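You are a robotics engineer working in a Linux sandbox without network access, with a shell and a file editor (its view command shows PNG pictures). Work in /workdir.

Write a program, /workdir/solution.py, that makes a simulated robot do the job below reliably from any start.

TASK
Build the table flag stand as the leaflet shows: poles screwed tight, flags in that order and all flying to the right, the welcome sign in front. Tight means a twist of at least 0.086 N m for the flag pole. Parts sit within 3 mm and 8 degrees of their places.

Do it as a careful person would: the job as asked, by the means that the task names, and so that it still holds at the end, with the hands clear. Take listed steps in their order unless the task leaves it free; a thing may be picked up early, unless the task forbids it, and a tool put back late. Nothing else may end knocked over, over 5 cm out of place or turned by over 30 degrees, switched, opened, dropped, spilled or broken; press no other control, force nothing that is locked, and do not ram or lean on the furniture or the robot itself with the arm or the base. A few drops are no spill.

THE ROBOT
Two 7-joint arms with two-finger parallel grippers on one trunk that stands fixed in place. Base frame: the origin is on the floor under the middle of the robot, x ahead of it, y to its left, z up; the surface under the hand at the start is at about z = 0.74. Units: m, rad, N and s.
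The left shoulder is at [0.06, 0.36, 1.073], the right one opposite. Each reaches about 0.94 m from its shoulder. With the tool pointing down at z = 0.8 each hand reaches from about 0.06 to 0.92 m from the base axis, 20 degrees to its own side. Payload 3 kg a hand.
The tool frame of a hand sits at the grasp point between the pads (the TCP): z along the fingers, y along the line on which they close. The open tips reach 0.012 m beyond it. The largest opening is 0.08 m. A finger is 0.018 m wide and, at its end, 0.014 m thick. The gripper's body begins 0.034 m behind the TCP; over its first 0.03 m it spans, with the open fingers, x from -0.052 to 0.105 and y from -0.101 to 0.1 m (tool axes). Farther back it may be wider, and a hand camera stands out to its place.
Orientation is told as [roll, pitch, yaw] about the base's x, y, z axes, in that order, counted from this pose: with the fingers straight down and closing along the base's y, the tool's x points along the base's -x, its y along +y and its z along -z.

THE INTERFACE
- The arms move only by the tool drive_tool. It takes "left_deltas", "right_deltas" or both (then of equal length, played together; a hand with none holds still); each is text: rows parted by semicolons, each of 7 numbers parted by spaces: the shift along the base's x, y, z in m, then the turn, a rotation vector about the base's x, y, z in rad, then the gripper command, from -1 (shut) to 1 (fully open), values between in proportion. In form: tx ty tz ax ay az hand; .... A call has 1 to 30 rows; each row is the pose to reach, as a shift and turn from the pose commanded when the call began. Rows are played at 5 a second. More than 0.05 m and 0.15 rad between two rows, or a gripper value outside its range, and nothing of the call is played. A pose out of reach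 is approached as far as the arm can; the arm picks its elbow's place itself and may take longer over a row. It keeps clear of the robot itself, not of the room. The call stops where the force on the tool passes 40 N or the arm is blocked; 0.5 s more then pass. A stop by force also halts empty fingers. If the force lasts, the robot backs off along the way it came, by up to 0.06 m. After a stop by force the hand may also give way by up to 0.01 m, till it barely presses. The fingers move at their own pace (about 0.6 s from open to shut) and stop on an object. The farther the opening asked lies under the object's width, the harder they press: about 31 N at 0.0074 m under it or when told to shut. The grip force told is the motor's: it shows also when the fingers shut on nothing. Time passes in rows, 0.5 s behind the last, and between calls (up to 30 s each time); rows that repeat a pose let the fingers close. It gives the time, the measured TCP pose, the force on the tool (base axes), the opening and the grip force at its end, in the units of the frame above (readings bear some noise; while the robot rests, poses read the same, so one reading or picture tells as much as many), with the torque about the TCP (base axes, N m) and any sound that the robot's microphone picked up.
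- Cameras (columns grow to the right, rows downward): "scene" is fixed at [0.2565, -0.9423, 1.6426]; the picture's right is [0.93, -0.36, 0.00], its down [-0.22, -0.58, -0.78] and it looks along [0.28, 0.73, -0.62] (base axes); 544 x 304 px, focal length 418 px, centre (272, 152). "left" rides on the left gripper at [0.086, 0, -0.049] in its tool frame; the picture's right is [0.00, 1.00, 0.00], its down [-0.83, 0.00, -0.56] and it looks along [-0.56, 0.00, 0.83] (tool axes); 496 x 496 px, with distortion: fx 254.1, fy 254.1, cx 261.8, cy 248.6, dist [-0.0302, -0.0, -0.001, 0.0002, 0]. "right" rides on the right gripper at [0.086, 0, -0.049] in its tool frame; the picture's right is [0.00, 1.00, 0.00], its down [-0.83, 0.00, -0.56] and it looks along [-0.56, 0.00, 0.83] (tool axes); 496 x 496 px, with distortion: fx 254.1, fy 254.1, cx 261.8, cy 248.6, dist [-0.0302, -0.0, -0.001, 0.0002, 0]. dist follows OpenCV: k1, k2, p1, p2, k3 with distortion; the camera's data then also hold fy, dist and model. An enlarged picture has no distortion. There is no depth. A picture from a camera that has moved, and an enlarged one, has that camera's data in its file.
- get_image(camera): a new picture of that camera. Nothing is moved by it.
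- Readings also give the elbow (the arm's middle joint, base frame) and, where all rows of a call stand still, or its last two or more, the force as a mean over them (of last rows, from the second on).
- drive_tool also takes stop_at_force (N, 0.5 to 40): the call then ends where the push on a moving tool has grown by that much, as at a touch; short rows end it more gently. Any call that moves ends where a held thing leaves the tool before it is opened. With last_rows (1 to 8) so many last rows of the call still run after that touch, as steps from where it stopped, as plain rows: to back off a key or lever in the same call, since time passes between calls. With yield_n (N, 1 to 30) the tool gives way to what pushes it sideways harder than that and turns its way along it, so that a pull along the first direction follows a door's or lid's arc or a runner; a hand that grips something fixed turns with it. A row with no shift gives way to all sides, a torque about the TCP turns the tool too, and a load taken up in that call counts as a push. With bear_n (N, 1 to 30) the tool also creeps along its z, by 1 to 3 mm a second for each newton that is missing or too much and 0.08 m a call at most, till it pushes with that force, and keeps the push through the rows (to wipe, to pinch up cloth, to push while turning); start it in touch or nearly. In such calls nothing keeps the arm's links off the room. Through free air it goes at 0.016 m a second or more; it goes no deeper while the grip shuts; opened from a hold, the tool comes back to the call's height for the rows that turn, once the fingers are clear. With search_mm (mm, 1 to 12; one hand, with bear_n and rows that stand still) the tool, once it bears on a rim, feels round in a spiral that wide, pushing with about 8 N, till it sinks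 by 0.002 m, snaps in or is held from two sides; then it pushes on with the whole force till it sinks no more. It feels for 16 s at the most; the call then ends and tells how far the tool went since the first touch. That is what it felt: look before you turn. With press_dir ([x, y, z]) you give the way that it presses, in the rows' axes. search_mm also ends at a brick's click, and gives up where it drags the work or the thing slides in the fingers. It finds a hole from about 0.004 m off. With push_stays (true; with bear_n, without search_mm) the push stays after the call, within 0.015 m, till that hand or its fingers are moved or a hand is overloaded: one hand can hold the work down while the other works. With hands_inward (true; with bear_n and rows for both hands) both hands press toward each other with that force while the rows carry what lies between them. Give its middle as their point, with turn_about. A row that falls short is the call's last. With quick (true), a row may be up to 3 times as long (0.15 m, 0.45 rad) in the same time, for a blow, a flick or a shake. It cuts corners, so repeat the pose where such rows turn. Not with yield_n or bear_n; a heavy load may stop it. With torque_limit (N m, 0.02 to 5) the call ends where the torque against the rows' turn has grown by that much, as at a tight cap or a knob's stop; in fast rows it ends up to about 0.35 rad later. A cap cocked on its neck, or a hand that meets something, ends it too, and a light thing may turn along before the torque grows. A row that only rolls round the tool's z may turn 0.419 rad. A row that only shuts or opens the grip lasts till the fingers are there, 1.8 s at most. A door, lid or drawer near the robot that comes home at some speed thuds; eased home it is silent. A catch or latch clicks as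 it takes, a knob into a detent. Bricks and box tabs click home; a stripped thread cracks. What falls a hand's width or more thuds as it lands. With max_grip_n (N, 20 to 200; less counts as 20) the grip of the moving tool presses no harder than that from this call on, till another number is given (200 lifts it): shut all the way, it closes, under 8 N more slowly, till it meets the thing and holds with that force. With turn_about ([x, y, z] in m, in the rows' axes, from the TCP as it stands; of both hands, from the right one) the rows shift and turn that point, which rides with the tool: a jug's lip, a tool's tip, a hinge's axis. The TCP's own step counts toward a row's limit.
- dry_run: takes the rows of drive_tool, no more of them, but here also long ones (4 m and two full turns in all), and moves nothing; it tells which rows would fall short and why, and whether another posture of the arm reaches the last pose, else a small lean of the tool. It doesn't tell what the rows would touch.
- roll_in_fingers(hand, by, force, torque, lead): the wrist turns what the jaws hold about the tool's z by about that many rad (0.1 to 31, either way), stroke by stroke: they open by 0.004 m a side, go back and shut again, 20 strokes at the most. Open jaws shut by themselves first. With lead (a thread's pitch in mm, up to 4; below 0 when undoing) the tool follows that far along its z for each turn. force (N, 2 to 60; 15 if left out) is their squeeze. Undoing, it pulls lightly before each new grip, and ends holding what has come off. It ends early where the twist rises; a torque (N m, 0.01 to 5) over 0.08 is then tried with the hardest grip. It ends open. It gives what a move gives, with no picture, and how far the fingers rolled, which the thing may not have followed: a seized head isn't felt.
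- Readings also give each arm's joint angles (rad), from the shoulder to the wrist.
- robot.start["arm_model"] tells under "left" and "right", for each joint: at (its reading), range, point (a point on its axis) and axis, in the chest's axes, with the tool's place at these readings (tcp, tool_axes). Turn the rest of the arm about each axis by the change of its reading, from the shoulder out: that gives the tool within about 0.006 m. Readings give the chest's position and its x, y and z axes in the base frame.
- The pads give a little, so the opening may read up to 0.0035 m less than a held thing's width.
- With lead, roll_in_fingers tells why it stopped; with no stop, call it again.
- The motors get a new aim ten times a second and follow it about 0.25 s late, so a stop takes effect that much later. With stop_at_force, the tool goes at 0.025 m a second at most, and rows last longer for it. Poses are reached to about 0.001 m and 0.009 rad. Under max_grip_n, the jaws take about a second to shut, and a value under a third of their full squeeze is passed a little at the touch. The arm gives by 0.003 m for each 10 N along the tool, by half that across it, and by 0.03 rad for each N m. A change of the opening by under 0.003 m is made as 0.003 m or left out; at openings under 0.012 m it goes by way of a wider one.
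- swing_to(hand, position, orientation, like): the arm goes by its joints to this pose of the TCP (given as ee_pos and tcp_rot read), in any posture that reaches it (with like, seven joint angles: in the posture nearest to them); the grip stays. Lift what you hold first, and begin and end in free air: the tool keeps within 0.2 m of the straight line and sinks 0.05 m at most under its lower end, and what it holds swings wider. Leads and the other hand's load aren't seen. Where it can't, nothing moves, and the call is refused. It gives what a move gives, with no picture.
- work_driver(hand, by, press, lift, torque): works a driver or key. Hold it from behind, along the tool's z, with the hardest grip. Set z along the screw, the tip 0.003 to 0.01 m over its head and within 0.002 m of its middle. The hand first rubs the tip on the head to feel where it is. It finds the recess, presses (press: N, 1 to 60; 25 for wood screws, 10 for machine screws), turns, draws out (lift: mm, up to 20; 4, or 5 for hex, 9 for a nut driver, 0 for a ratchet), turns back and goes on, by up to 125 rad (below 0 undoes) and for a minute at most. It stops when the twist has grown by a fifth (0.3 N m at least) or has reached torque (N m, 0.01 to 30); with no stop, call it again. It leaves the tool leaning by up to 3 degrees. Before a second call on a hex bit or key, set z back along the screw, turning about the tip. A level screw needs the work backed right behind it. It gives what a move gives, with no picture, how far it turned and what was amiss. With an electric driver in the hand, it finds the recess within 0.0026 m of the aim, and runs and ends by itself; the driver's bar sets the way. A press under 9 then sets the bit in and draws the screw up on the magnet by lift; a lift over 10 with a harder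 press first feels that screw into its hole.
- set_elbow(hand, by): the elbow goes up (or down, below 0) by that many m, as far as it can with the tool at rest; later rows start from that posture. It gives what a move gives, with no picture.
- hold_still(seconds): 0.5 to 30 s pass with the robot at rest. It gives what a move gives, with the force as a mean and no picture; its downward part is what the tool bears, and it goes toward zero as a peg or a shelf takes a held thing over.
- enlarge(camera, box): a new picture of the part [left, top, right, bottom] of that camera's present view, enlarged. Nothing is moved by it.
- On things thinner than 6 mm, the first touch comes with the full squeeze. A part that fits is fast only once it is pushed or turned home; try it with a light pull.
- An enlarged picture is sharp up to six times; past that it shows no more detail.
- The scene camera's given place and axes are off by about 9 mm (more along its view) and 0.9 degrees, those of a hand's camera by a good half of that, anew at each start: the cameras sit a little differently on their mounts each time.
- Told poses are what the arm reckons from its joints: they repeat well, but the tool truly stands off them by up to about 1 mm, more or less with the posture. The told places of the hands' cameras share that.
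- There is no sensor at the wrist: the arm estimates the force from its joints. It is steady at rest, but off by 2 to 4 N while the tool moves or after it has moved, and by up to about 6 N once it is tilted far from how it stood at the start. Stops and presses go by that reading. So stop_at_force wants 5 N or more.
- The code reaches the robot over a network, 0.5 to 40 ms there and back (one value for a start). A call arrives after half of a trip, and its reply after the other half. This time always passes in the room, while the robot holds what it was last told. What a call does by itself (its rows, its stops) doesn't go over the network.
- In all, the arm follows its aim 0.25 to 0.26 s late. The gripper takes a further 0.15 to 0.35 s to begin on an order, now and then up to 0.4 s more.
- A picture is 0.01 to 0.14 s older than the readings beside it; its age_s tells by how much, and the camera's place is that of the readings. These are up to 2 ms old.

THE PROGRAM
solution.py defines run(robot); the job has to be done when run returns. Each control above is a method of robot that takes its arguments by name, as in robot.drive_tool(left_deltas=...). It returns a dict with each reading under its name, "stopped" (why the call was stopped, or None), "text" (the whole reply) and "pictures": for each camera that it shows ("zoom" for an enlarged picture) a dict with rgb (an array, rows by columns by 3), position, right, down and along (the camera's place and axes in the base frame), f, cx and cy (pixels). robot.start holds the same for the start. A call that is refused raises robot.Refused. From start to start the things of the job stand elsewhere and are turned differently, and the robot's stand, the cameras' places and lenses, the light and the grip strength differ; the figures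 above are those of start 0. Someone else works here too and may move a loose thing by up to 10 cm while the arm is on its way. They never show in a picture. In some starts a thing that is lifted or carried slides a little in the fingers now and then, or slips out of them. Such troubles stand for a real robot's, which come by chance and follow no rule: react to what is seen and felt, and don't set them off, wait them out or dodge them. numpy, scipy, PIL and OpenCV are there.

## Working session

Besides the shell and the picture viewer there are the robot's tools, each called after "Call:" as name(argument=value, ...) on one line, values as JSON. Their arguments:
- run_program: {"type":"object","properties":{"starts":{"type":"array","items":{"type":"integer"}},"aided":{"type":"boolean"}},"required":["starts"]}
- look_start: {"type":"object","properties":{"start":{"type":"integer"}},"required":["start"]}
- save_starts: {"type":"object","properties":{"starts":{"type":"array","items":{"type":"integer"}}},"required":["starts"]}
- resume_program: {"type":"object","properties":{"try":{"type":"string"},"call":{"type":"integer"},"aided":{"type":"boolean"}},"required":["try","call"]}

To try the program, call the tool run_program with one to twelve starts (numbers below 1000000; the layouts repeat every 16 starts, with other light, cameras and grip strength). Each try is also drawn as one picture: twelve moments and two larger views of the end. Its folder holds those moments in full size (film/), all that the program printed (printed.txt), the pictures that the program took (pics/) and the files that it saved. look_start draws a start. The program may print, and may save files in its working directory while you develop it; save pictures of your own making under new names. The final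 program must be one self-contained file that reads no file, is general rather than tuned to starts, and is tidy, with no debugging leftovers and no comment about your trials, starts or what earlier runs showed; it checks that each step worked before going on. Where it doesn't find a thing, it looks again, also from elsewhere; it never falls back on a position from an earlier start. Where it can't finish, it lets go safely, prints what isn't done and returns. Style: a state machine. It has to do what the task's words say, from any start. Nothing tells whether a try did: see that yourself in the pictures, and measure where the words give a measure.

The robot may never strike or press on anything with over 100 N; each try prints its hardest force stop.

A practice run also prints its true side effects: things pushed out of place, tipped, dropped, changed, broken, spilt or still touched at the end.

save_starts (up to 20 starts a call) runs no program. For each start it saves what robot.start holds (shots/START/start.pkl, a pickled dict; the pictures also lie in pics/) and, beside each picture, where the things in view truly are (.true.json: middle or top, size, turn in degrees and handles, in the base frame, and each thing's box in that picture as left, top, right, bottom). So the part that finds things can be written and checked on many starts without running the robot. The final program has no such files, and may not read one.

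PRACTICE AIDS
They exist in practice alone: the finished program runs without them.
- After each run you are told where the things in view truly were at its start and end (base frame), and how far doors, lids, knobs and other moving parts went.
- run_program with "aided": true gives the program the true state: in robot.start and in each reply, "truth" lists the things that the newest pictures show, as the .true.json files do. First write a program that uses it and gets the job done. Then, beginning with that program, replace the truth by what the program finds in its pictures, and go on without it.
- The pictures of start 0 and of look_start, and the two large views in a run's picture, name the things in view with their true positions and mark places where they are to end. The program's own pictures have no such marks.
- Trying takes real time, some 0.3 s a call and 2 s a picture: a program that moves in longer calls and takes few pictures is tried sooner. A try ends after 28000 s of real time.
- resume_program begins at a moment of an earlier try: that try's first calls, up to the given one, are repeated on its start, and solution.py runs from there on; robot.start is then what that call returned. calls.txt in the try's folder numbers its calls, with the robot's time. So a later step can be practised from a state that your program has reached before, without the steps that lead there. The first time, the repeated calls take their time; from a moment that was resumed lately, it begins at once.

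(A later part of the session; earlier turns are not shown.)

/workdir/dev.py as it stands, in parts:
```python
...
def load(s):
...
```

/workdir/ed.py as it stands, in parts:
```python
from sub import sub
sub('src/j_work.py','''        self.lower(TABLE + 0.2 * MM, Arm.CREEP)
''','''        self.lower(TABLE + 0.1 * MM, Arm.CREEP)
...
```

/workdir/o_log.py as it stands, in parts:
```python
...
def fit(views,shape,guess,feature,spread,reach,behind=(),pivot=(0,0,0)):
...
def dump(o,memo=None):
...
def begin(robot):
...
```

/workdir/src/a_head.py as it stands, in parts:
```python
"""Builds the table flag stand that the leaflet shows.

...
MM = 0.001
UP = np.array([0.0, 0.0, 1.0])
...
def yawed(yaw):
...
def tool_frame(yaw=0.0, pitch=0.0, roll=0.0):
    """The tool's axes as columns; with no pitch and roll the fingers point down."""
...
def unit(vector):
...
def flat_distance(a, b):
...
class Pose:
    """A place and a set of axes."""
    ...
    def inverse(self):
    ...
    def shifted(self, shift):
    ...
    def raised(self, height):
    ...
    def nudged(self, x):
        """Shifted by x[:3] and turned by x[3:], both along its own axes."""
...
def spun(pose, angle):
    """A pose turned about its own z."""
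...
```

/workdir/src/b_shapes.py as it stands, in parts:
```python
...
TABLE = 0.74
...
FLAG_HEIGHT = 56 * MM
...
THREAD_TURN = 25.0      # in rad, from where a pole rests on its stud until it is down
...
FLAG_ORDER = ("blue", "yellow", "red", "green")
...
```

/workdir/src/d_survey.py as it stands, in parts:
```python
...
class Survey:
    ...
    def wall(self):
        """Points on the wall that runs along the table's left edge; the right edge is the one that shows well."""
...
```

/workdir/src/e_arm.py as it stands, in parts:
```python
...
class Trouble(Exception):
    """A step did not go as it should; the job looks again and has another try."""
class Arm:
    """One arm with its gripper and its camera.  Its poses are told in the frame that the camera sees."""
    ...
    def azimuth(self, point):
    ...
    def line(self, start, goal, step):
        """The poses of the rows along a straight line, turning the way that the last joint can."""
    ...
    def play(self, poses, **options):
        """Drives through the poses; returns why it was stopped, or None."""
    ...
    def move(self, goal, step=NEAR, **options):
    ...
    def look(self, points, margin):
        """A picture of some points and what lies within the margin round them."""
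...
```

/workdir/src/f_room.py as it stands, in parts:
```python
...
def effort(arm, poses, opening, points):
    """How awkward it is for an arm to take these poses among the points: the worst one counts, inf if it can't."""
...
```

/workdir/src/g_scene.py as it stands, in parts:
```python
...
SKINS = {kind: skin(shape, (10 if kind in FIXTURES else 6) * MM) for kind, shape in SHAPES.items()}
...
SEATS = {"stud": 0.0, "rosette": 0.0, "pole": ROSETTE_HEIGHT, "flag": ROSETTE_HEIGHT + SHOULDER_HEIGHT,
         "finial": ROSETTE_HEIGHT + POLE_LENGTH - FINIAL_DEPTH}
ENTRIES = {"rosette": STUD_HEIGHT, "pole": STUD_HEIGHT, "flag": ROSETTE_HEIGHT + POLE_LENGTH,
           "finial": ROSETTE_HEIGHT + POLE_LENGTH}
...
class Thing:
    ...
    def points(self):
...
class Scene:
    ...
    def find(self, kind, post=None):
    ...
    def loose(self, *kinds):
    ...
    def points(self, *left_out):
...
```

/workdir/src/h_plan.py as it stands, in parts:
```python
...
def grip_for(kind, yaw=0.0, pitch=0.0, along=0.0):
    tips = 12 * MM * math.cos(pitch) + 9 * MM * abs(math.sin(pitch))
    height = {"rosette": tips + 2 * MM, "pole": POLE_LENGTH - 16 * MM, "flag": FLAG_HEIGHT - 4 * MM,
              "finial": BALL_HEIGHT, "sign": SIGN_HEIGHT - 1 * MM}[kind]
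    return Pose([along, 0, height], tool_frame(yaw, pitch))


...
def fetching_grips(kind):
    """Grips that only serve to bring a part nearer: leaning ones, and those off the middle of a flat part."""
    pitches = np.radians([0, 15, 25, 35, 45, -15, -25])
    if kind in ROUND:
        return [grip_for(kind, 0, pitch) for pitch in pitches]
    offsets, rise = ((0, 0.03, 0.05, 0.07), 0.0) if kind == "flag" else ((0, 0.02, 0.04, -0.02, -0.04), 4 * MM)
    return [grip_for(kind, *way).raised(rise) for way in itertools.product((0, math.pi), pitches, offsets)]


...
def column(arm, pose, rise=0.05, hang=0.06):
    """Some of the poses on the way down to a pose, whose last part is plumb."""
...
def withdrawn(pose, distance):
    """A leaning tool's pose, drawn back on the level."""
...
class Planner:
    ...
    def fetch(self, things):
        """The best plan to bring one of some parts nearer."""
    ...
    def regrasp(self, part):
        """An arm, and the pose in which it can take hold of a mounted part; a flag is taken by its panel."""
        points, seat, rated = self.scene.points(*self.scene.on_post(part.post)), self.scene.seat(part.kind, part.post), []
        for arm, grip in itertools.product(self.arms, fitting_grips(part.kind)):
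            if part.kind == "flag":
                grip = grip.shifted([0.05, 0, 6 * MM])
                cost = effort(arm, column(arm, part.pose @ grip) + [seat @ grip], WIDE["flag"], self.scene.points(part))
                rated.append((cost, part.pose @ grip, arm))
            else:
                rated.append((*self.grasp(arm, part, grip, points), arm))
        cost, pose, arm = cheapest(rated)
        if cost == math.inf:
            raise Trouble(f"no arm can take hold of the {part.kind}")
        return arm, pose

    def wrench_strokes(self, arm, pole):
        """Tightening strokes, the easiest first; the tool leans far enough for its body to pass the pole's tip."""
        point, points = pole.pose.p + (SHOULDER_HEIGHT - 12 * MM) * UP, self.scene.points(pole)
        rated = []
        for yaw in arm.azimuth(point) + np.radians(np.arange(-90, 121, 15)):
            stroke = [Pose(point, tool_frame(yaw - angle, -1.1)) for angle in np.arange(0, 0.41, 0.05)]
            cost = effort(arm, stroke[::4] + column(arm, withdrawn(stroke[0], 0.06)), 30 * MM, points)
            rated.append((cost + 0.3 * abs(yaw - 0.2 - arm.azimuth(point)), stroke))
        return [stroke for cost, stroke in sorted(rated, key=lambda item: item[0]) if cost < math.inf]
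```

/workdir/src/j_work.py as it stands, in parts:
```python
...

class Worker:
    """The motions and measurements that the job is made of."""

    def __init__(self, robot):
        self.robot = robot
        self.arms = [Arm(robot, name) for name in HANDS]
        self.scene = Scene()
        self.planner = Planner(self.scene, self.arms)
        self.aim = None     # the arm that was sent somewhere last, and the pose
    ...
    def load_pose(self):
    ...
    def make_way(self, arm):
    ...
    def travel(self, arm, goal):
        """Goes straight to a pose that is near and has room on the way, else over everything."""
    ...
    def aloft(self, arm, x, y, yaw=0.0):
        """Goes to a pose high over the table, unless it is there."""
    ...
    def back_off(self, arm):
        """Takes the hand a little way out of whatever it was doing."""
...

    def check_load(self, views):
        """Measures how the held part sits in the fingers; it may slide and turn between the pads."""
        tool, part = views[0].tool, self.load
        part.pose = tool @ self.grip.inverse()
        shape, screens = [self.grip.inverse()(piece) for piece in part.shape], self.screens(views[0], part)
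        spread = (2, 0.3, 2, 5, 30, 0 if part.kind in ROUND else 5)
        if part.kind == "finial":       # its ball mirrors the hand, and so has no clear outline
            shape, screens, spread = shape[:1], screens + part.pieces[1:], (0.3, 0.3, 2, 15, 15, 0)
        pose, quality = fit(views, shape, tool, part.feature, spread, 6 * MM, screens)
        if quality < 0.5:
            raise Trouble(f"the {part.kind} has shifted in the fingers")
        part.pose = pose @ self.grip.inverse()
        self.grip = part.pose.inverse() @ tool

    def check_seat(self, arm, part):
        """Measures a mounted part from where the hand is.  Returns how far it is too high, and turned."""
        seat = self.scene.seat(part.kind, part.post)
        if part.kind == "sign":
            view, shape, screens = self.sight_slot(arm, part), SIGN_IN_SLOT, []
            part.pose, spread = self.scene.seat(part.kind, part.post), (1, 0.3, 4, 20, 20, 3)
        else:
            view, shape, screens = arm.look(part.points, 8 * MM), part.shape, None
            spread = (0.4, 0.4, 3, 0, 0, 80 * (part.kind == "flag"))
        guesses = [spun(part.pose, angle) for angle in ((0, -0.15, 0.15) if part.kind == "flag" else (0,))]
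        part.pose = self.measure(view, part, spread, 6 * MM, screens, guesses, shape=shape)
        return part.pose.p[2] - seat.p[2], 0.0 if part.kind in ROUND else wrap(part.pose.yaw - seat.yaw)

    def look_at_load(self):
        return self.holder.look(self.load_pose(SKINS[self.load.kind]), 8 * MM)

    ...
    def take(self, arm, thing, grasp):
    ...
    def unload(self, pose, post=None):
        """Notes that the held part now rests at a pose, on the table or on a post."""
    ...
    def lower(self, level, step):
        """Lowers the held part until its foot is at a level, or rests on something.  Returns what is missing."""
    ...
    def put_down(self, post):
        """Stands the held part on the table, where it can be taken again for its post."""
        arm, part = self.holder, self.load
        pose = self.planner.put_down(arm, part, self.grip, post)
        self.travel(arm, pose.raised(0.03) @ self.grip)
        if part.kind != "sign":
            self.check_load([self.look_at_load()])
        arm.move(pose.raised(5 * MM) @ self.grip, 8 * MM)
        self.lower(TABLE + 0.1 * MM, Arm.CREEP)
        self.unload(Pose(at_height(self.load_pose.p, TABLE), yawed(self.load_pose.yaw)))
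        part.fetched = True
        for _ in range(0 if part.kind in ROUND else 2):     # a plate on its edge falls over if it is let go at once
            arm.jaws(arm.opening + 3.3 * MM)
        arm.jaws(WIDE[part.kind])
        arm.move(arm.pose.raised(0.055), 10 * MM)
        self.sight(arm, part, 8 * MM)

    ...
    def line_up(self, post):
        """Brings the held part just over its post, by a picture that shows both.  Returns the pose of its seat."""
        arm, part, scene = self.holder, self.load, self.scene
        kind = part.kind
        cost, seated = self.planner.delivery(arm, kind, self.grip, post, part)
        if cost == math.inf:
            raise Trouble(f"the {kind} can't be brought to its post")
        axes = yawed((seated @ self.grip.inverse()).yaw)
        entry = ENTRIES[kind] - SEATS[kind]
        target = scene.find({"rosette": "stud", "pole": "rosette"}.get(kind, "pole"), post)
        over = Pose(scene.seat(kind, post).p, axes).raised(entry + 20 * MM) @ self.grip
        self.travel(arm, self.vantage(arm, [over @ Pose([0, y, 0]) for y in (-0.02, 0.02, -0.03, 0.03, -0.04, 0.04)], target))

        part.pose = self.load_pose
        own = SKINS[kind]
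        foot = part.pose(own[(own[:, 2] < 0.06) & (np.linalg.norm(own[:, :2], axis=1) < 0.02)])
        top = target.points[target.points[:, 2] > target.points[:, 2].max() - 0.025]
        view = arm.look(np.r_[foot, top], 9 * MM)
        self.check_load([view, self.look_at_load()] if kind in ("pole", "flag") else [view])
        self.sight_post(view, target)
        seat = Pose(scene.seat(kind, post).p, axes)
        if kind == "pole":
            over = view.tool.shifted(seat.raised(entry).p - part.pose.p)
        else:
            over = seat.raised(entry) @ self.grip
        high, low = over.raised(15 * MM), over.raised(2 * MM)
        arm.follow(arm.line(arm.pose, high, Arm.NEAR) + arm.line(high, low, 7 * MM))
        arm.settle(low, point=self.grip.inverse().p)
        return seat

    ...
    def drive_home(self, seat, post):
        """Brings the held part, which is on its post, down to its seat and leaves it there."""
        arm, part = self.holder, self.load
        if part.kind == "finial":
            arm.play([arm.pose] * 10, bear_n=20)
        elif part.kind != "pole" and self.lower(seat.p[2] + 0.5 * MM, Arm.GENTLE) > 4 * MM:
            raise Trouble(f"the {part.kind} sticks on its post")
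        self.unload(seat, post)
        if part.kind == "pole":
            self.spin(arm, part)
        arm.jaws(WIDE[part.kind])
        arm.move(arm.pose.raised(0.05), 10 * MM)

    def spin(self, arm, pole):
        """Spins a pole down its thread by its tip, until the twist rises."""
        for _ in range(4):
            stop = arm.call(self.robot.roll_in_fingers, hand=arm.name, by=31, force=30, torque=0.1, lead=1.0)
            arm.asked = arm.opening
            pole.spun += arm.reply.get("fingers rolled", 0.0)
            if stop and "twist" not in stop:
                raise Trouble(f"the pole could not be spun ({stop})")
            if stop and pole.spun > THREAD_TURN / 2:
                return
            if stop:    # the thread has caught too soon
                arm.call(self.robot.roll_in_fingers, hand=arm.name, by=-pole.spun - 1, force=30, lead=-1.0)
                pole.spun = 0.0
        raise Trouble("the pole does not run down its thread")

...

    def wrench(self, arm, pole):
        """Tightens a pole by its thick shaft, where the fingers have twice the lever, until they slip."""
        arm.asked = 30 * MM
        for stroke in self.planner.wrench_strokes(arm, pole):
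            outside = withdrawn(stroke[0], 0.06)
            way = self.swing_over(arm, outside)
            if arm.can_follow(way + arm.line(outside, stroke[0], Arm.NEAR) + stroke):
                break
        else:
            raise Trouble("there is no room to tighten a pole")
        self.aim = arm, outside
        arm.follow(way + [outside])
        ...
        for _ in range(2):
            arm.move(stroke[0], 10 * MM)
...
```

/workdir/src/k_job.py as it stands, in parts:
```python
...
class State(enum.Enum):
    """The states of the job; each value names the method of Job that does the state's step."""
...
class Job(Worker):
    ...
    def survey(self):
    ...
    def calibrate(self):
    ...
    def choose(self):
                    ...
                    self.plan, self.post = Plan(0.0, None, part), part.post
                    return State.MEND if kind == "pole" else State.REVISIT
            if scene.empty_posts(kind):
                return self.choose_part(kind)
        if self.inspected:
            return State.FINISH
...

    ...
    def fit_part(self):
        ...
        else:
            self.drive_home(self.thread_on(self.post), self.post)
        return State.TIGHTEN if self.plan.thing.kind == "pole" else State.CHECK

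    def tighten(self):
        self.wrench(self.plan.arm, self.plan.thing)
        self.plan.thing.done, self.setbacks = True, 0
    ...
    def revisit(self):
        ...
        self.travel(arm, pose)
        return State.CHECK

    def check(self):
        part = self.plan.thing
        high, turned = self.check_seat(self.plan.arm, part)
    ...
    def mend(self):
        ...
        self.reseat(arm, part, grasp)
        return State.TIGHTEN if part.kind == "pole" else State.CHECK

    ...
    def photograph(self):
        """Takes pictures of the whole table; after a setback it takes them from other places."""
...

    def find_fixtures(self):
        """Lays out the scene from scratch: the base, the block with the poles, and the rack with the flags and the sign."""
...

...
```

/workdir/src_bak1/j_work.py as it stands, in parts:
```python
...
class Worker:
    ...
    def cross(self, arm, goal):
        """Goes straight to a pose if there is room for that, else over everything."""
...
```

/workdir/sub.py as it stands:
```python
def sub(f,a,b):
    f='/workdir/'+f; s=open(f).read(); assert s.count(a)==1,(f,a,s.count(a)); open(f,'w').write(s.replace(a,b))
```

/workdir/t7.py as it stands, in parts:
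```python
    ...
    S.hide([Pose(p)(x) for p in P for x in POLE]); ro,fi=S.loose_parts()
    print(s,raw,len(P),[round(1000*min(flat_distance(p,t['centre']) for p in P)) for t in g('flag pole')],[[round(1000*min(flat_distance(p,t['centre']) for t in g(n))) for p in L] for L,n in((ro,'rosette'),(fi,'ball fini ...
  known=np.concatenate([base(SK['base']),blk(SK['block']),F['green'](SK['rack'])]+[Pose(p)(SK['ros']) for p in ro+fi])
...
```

```bash
cd /workdir && python - <<'EOF'
from sub import sub
# load check
s=open('src/j_work.py').read()
a=s.index("    def check_load(self, views):"); b=s.index("    def check_seat(self")
s=s[:a]+'''    def check_load(self, views):
        """Measures how the held part sits in the fingers; it may slide down and turn between the pads."""
        tool, part = views[0].tool, self.load
        part.pose = tool @ self.grip.inverse()
        axis = part.pose.R[:, 2]
        across = unit(np.cross(tool.R[:, 1], axis))
        frame = Pose(tool.p, np.c_[across, np.cross(axis, across), axis])
        own, screens = frame.inverse() @ part.pose, self.screens(views[0], part)
        shape, turns = [own(piece) for piece in part.shape], [(0, 0)]
        if part.kind == "flag":
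            droop = np.sign(shape[1][:, 0].mean())
            turns = list(itertools.product((0, 0.15 * droop, 0.3 * droop), (0, -0.06, 0.06)))
        fits = []
        for slide, (pitch, yaw) in itertools.product((0, 6 * MM, 12 * MM), turns):
            guess = frame.nudged([0, 0, -slide, 0, pitch, yaw])
            ball = [guess(shape[1])] if part.kind == "finial" else []       # it mirrors the hand, and so has no clear outline
            pose, quality = fit(views, shape[:1] if ball else shape, guess, part.feature, PLAY[part.kind], 6 * MM, screens + ball)
            fits.append((quality - 0.1 * bool(fits), pose))
            if fits[-1][0] > 0.85:
                break
        quality, pose = max(fits, key=lambda found: found[0])
        if quality < 0.5:
            raise Trouble(f"the {part.kind} has shifted in the fingers")
        part.pose = pose @ own
        self.grip = part.pose.inverse() @ tool

'''+s[b:]
s=s.replace('''class Worker:''','''# How far a part may shift (mm) and turn (mrad) in the fingers: across the pads, through them, and along its own z.
PLAY = {"rosette": (2, 0.3, 2, 5, 30, 0), "pole": (0.6, 0.3, 3, 5, 30, 0), "flag": (0.5, 0.3, 3, 5, 80, 40),
        "finial": (0.3, 0.3, 3, 15, 15, 0), "sign": (1, 0.5, 3, 10, 30, 3)}


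class Worker:''')
open('src/j_work.py','w').write(s)
sub('src/j_work.py','''        return self.holder.look(self.load_pose(SKINS[self.load.kind]), 8 * MM)''','''        points = self.load_pose(SKINS[self.load.kind])
        return self.holder.look(np.r_[points, points - 10 * MM * UP], 10 * MM)''')
sub('src/j_work.py','''        self.check_load([view, self.look_at_load()] if kind in ("pole", "flag") else [view])''','''        self.check_load([view] if kind == "rosette" else [view, self.look_at_load()])''')
sub('src/j_work.py','''            part.pose, spread = self.scene.seat(part.kind, part.post), (1, 0.3, 4, 20, 20, 3)''','''            part.pose, spread = self.scene.seat(part.kind, part.post), (1, 0.4, 3, 80, 20, 3)''')
sub('src/j_work.py','''        arm.move(pose.raised(5 * MM) @ self.grip, 8 * MM)
        self.lower(TABLE + 0.1 * MM, Arm.CREEP)''','''        arm.move(pose.raised(0.02) @ self.grip, 8 * MM)
        if self.lower(TABLE + 5 * MM, 2 * MM) < 2 * MM:
            self.lower(TABLE + 0.1 * MM, Arm.CREEP)''')
sub('src/j_work.py','''        self.travel(arm, pose.raised(0.03) @ self.grip)''','''        self.travel(arm, pose.raised(0.035) @ self.grip)''')
sub('src/j_work.py','''            if stop and pole.spun > THREAD_TURN / 2:
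                return''','''            if pole.spun > (0.5 if stop else 1.4) * THREAD_TURN:     # weak fingers slip on the tip before the twist rises
                return''')
sub('src/j_work.py','''        elif part.kind != "pole" and self.lower(seat.p[2] + 0.5 * MM, Arm.GENTLE) > 4 * MM:
            raise Trouble(f"the {part.kind} sticks on its post")
        self.unload(seat, post)''','''        elif part.kind != "pole":
            missing = self.lower(seat.p[2] + 0.5 * MM, Arm.GENTLE)
            if missing > ENTRIES[part.kind] - SEATS[part.kind] - 9 * MM:
                raise Trouble(f"the {part.kind} sticks on its post")
            if missing > 4 * MM:    # it is jammed in the fingers; once let go it lines up with its post
                seat = seat.raised(missing)
        self.unload(seat, post)''')
sub('src/j_work.py','''            view, shape, screens = arm.look(part.points, 8 * MM), part.shape, None
            spread = (0.4, 0.4, 3, 0, 0, 80 * (part.kind == "flag"))
        guesses = [spun(part.pose, angle) for angle in ((0, -0.15, 0.15) if part.kind == "flag" else (0,))]''','''            view, shape, screens = arm.look(np.r_[part.points, seat(SKINS[part.kind])], 8 * MM), part.shape, None
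            spread = (0.4, 0.4, 3, 0, 0, 80 * (part.kind == "flag"))
        places = [part.pose] + [Pose(seat.p, part.pose.R)] * int(part.pose.p[2] > seat.p[2] + 4 * MM)
        guesses = [spun(pose, angle) for pose in places for angle in ((0, -0.15, 0.15) if part.kind == "flag" else (0,))]''')
# wrench with either arm
sub('src/j_work.py','''    def wrench(self, arm, pole):
        """Tightens a pole by its thick shaft, where the fingers have twice the lever, until they slip."""
        arm.asked = 30 * MM
        for stroke in self.planner.wrench_strokes(arm, pole):
            outside = withdrawn(stroke[0], 0.06)
''','''    def wrench(self, pole):
        """Tightens a pole by its thick shaft, where the fingers have twice the lever, until they slip."""
        for arm, stroke in self.planner.wrench_strokes(pole):
            arm.asked, outside = 30 * MM, withdrawn(stroke[0], 0.06)
            self.make_way(arm)
''')
sub('src/h_plan.py','''    def wrench_strokes(self, arm, pole):
        """Tightening strokes, the easiest first;''','''    def wrench_strokes(self, pole):
        """Arms and their tightening strokes, the easiest first;''')
sub('src/h_plan.py','''        for yaw in arm.azimuth(point) + np.radians(np.arange(-90, 121, 15)):
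            stroke = [Pose(point, tool_frame(yaw - angle, -1.1)) for angle in np.arange(0, 0.41, 0.05)]
            cost = effort(arm, stroke[::4] + column(arm, withdrawn(stroke[0], 0.06)), 30 * MM, points)
            rated.append((cost + 0.3 * abs(yaw - 0.2 - arm.azimuth(point)), stroke))
        return [stroke for cost, stroke in sorted(rated, key=lambda item: item[0]) if cost < math.inf]''','''        for arm, side in itertools.product(self.arms, np.radians(np.arange(-90, 121, 15))):
            stroke = [Pose(point, tool_frame(arm.azimuth(point) + side - angle, -1.1)) for angle in np.arange(0, 0.41, 0.05)]
            cost = effort(arm, stroke[::4] + column(arm, withdrawn(stroke[0], 0.06)), 30 * MM, points)
            rated.append((cost + 0.3 * abs(side - 0.2) + 0.5 * min(flat_distance(arm.pose.p, point), 0.3), arm, stroke))
        return [(arm, stroke) for cost, arm, stroke in sorted(rated, key=lambda item: item[0]) if cost < math.inf]''')
sub('src/k_job.py','''        return State.TIGHTEN if self.plan.thing.kind == "pole" else State.CHECK

    def tighten(self):
        self.wrench(self.plan.arm, self.plan.thing)''','''        return State.CHECK

    def tighten(self):
        self.wrench(self.plan.thing)''')
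sub('src/k_job.py','''        return State.TIGHTEN if part.kind == "pole" else State.CHECK''','''        return State.CHECK''')
sub('src/k_job.py','''            return State.MEND
        part.done''','''            return State.MEND
        if part.kind == "pole":
            return State.TIGHTEN
        part.done''')
sub('src/k_job.py','''return State.MEND if kind == "pole" else State.REVISIT''','''return State.REVISIT if kind != "pole" or part.spun > THREAD_TURN / 2 else State.MEND''')
sub('src/h_plan.py','''"flag": FLAG_HEIGHT - 4 * MM,''','''"flag": FLAG_HEIGHT - 9 * MM,''')
sub('src/h_plan.py','''    offsets, rise = ((0, 0.03, 0.05, 0.07), 0.0) if kind == "flag" else ((0, 0.02, 0.04, -0.02, -0.04), 4 * MM)
    return [grip_for(kind, *way).raised(rise)''','''    offsets = (0, 0.03, 0.05, 0.07) if kind == "flag" else (0, 0.02, 0.04, -0.02, -0.04)
    return [grip_for(kind, *way).raised(4 * MM)''')
sub('src/h_plan.py','grip.shifted([0.05, 0, 6 * MM])','grip.shifted([0.05, 0, 11 * MM])')
sub('src/k_job.py','''    def find_fixtures(self):''','''    def photograph_place(self, place, radius):
        """Takes enlarged pictures of a place from all round it."""
        arm = min(self.arms, key=lambda it: flat_distance(it.shoulder, place))
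        self.make_way(arm)
        views = []
        for side in np.radians([-95, -35, 35, 95]):
            yaw = arm.azimuth(place) + side
            x, y, _ = place - 0.14 * yawed(yaw)[:, 0]
            self.aloft(arm, max(x, 0.3), min(y, self.scene.wall[0, 1] - 0.16), yaw)
            views.append(arm.look(place, radius))
        return views

    def find_fixtures(self):''')
EOF
cat > o_y.py <<'EOF'
def run(robot):
    job=begin(robot); job.survey(); job.calibrate(); sc=job.scene
    rng=np.random.default_rng(int(abs(sc.find('base').pose.p[0])*1e5))
    flags=list(rng.permutation(FLAG_ORDER))[:2]
    things=[sc.find('sign')]+[t for t in sc.loose('flag') if t.colour in flags]+list(rng.choice(sc.loose('finial'),2,replace=False))+list(rng.choice(sc.loose('pole'),1))
    out=[]
    for t in things:
        try:
            p=job.planner.fetch([t])
            if p.cost==math.inf or p.swing: print('skip',t.kind,t.colour); continue
            job.take(p.arm,t,p.grasp); arm=p.arm
            arm.move(arm.pose.raised(rng.uniform(0.01,0.09)).shifted(np.r_[-rng.uniform(0,0.012),rng.uniform(-0.005,0.005),0]))
            job.origin=None; job.unload(job.load_pose); t.doubts=1
            arm.play([arm.pose]); arm.asked=0.05; arm.play(arm.line(arm.pose,arm.pose.raised(0.04),0.01))
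            out.append(t)
        except (Trouble,robot.Refused) as e:
            print('!!',t.kind,e); 
            if job.load: job.unload(job.load_pose); t.doubts=1; out.append(t); p.arm.asked=0.05
            job.back_off(p.arm)
    first=job.views; job.photograph()
    T={}
    for c in ('scene',):
        for x in robot.get_image(camera=c).get('truth') or []: T[(x['name'],tuple(x['centre']))]=x
    close=[]
    for t in out:
        name={'sign':'sign','flag':'table flag','finial':'finial','pole':'flag pole'}[t.kind]
        known=[o.points.mean(0) for o in sc.things if o.kind==t.kind and not o.doubts]+[np.array(c[1]['centre']) for c in close if sc.things[c[0]].kind==t.kind]
        C=[x for x in T.values() if name in x['name'] and all(flat_distance(x['centre'],k)>0.012 for k in known)]
        if not C: print('unseen',t.kind); continue
        x=min(C,key=lambda x:flat_distance(x['centre'],t.points.mean(0)))
        print('drop',t.kind,t.colour,np.round(t.points.mean(0),3).tolist(),'->',x['centre'],x.get('yaw'),x.get('tilt'))
        r={'sign':0.10,'flag':0.085,'finial':0.05,'pole':0.15}[t.kind]
        try: close.append((sc.things.index(t),x,job.photograph_place(np.array(x['centre'])+rng.uniform(-0.01,0.01,3),r)))
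        except (Trouble,robot.Refused) as e: print('!! look',e)
    pickle.dump(dump((first,job.views,sc,close,list(T.values()))),open('drops.pkl','wb'))
    print(' '*2500)
EOF
python build.py o_log.py o_r.py o_y.py
```

```text
2154 lines
```

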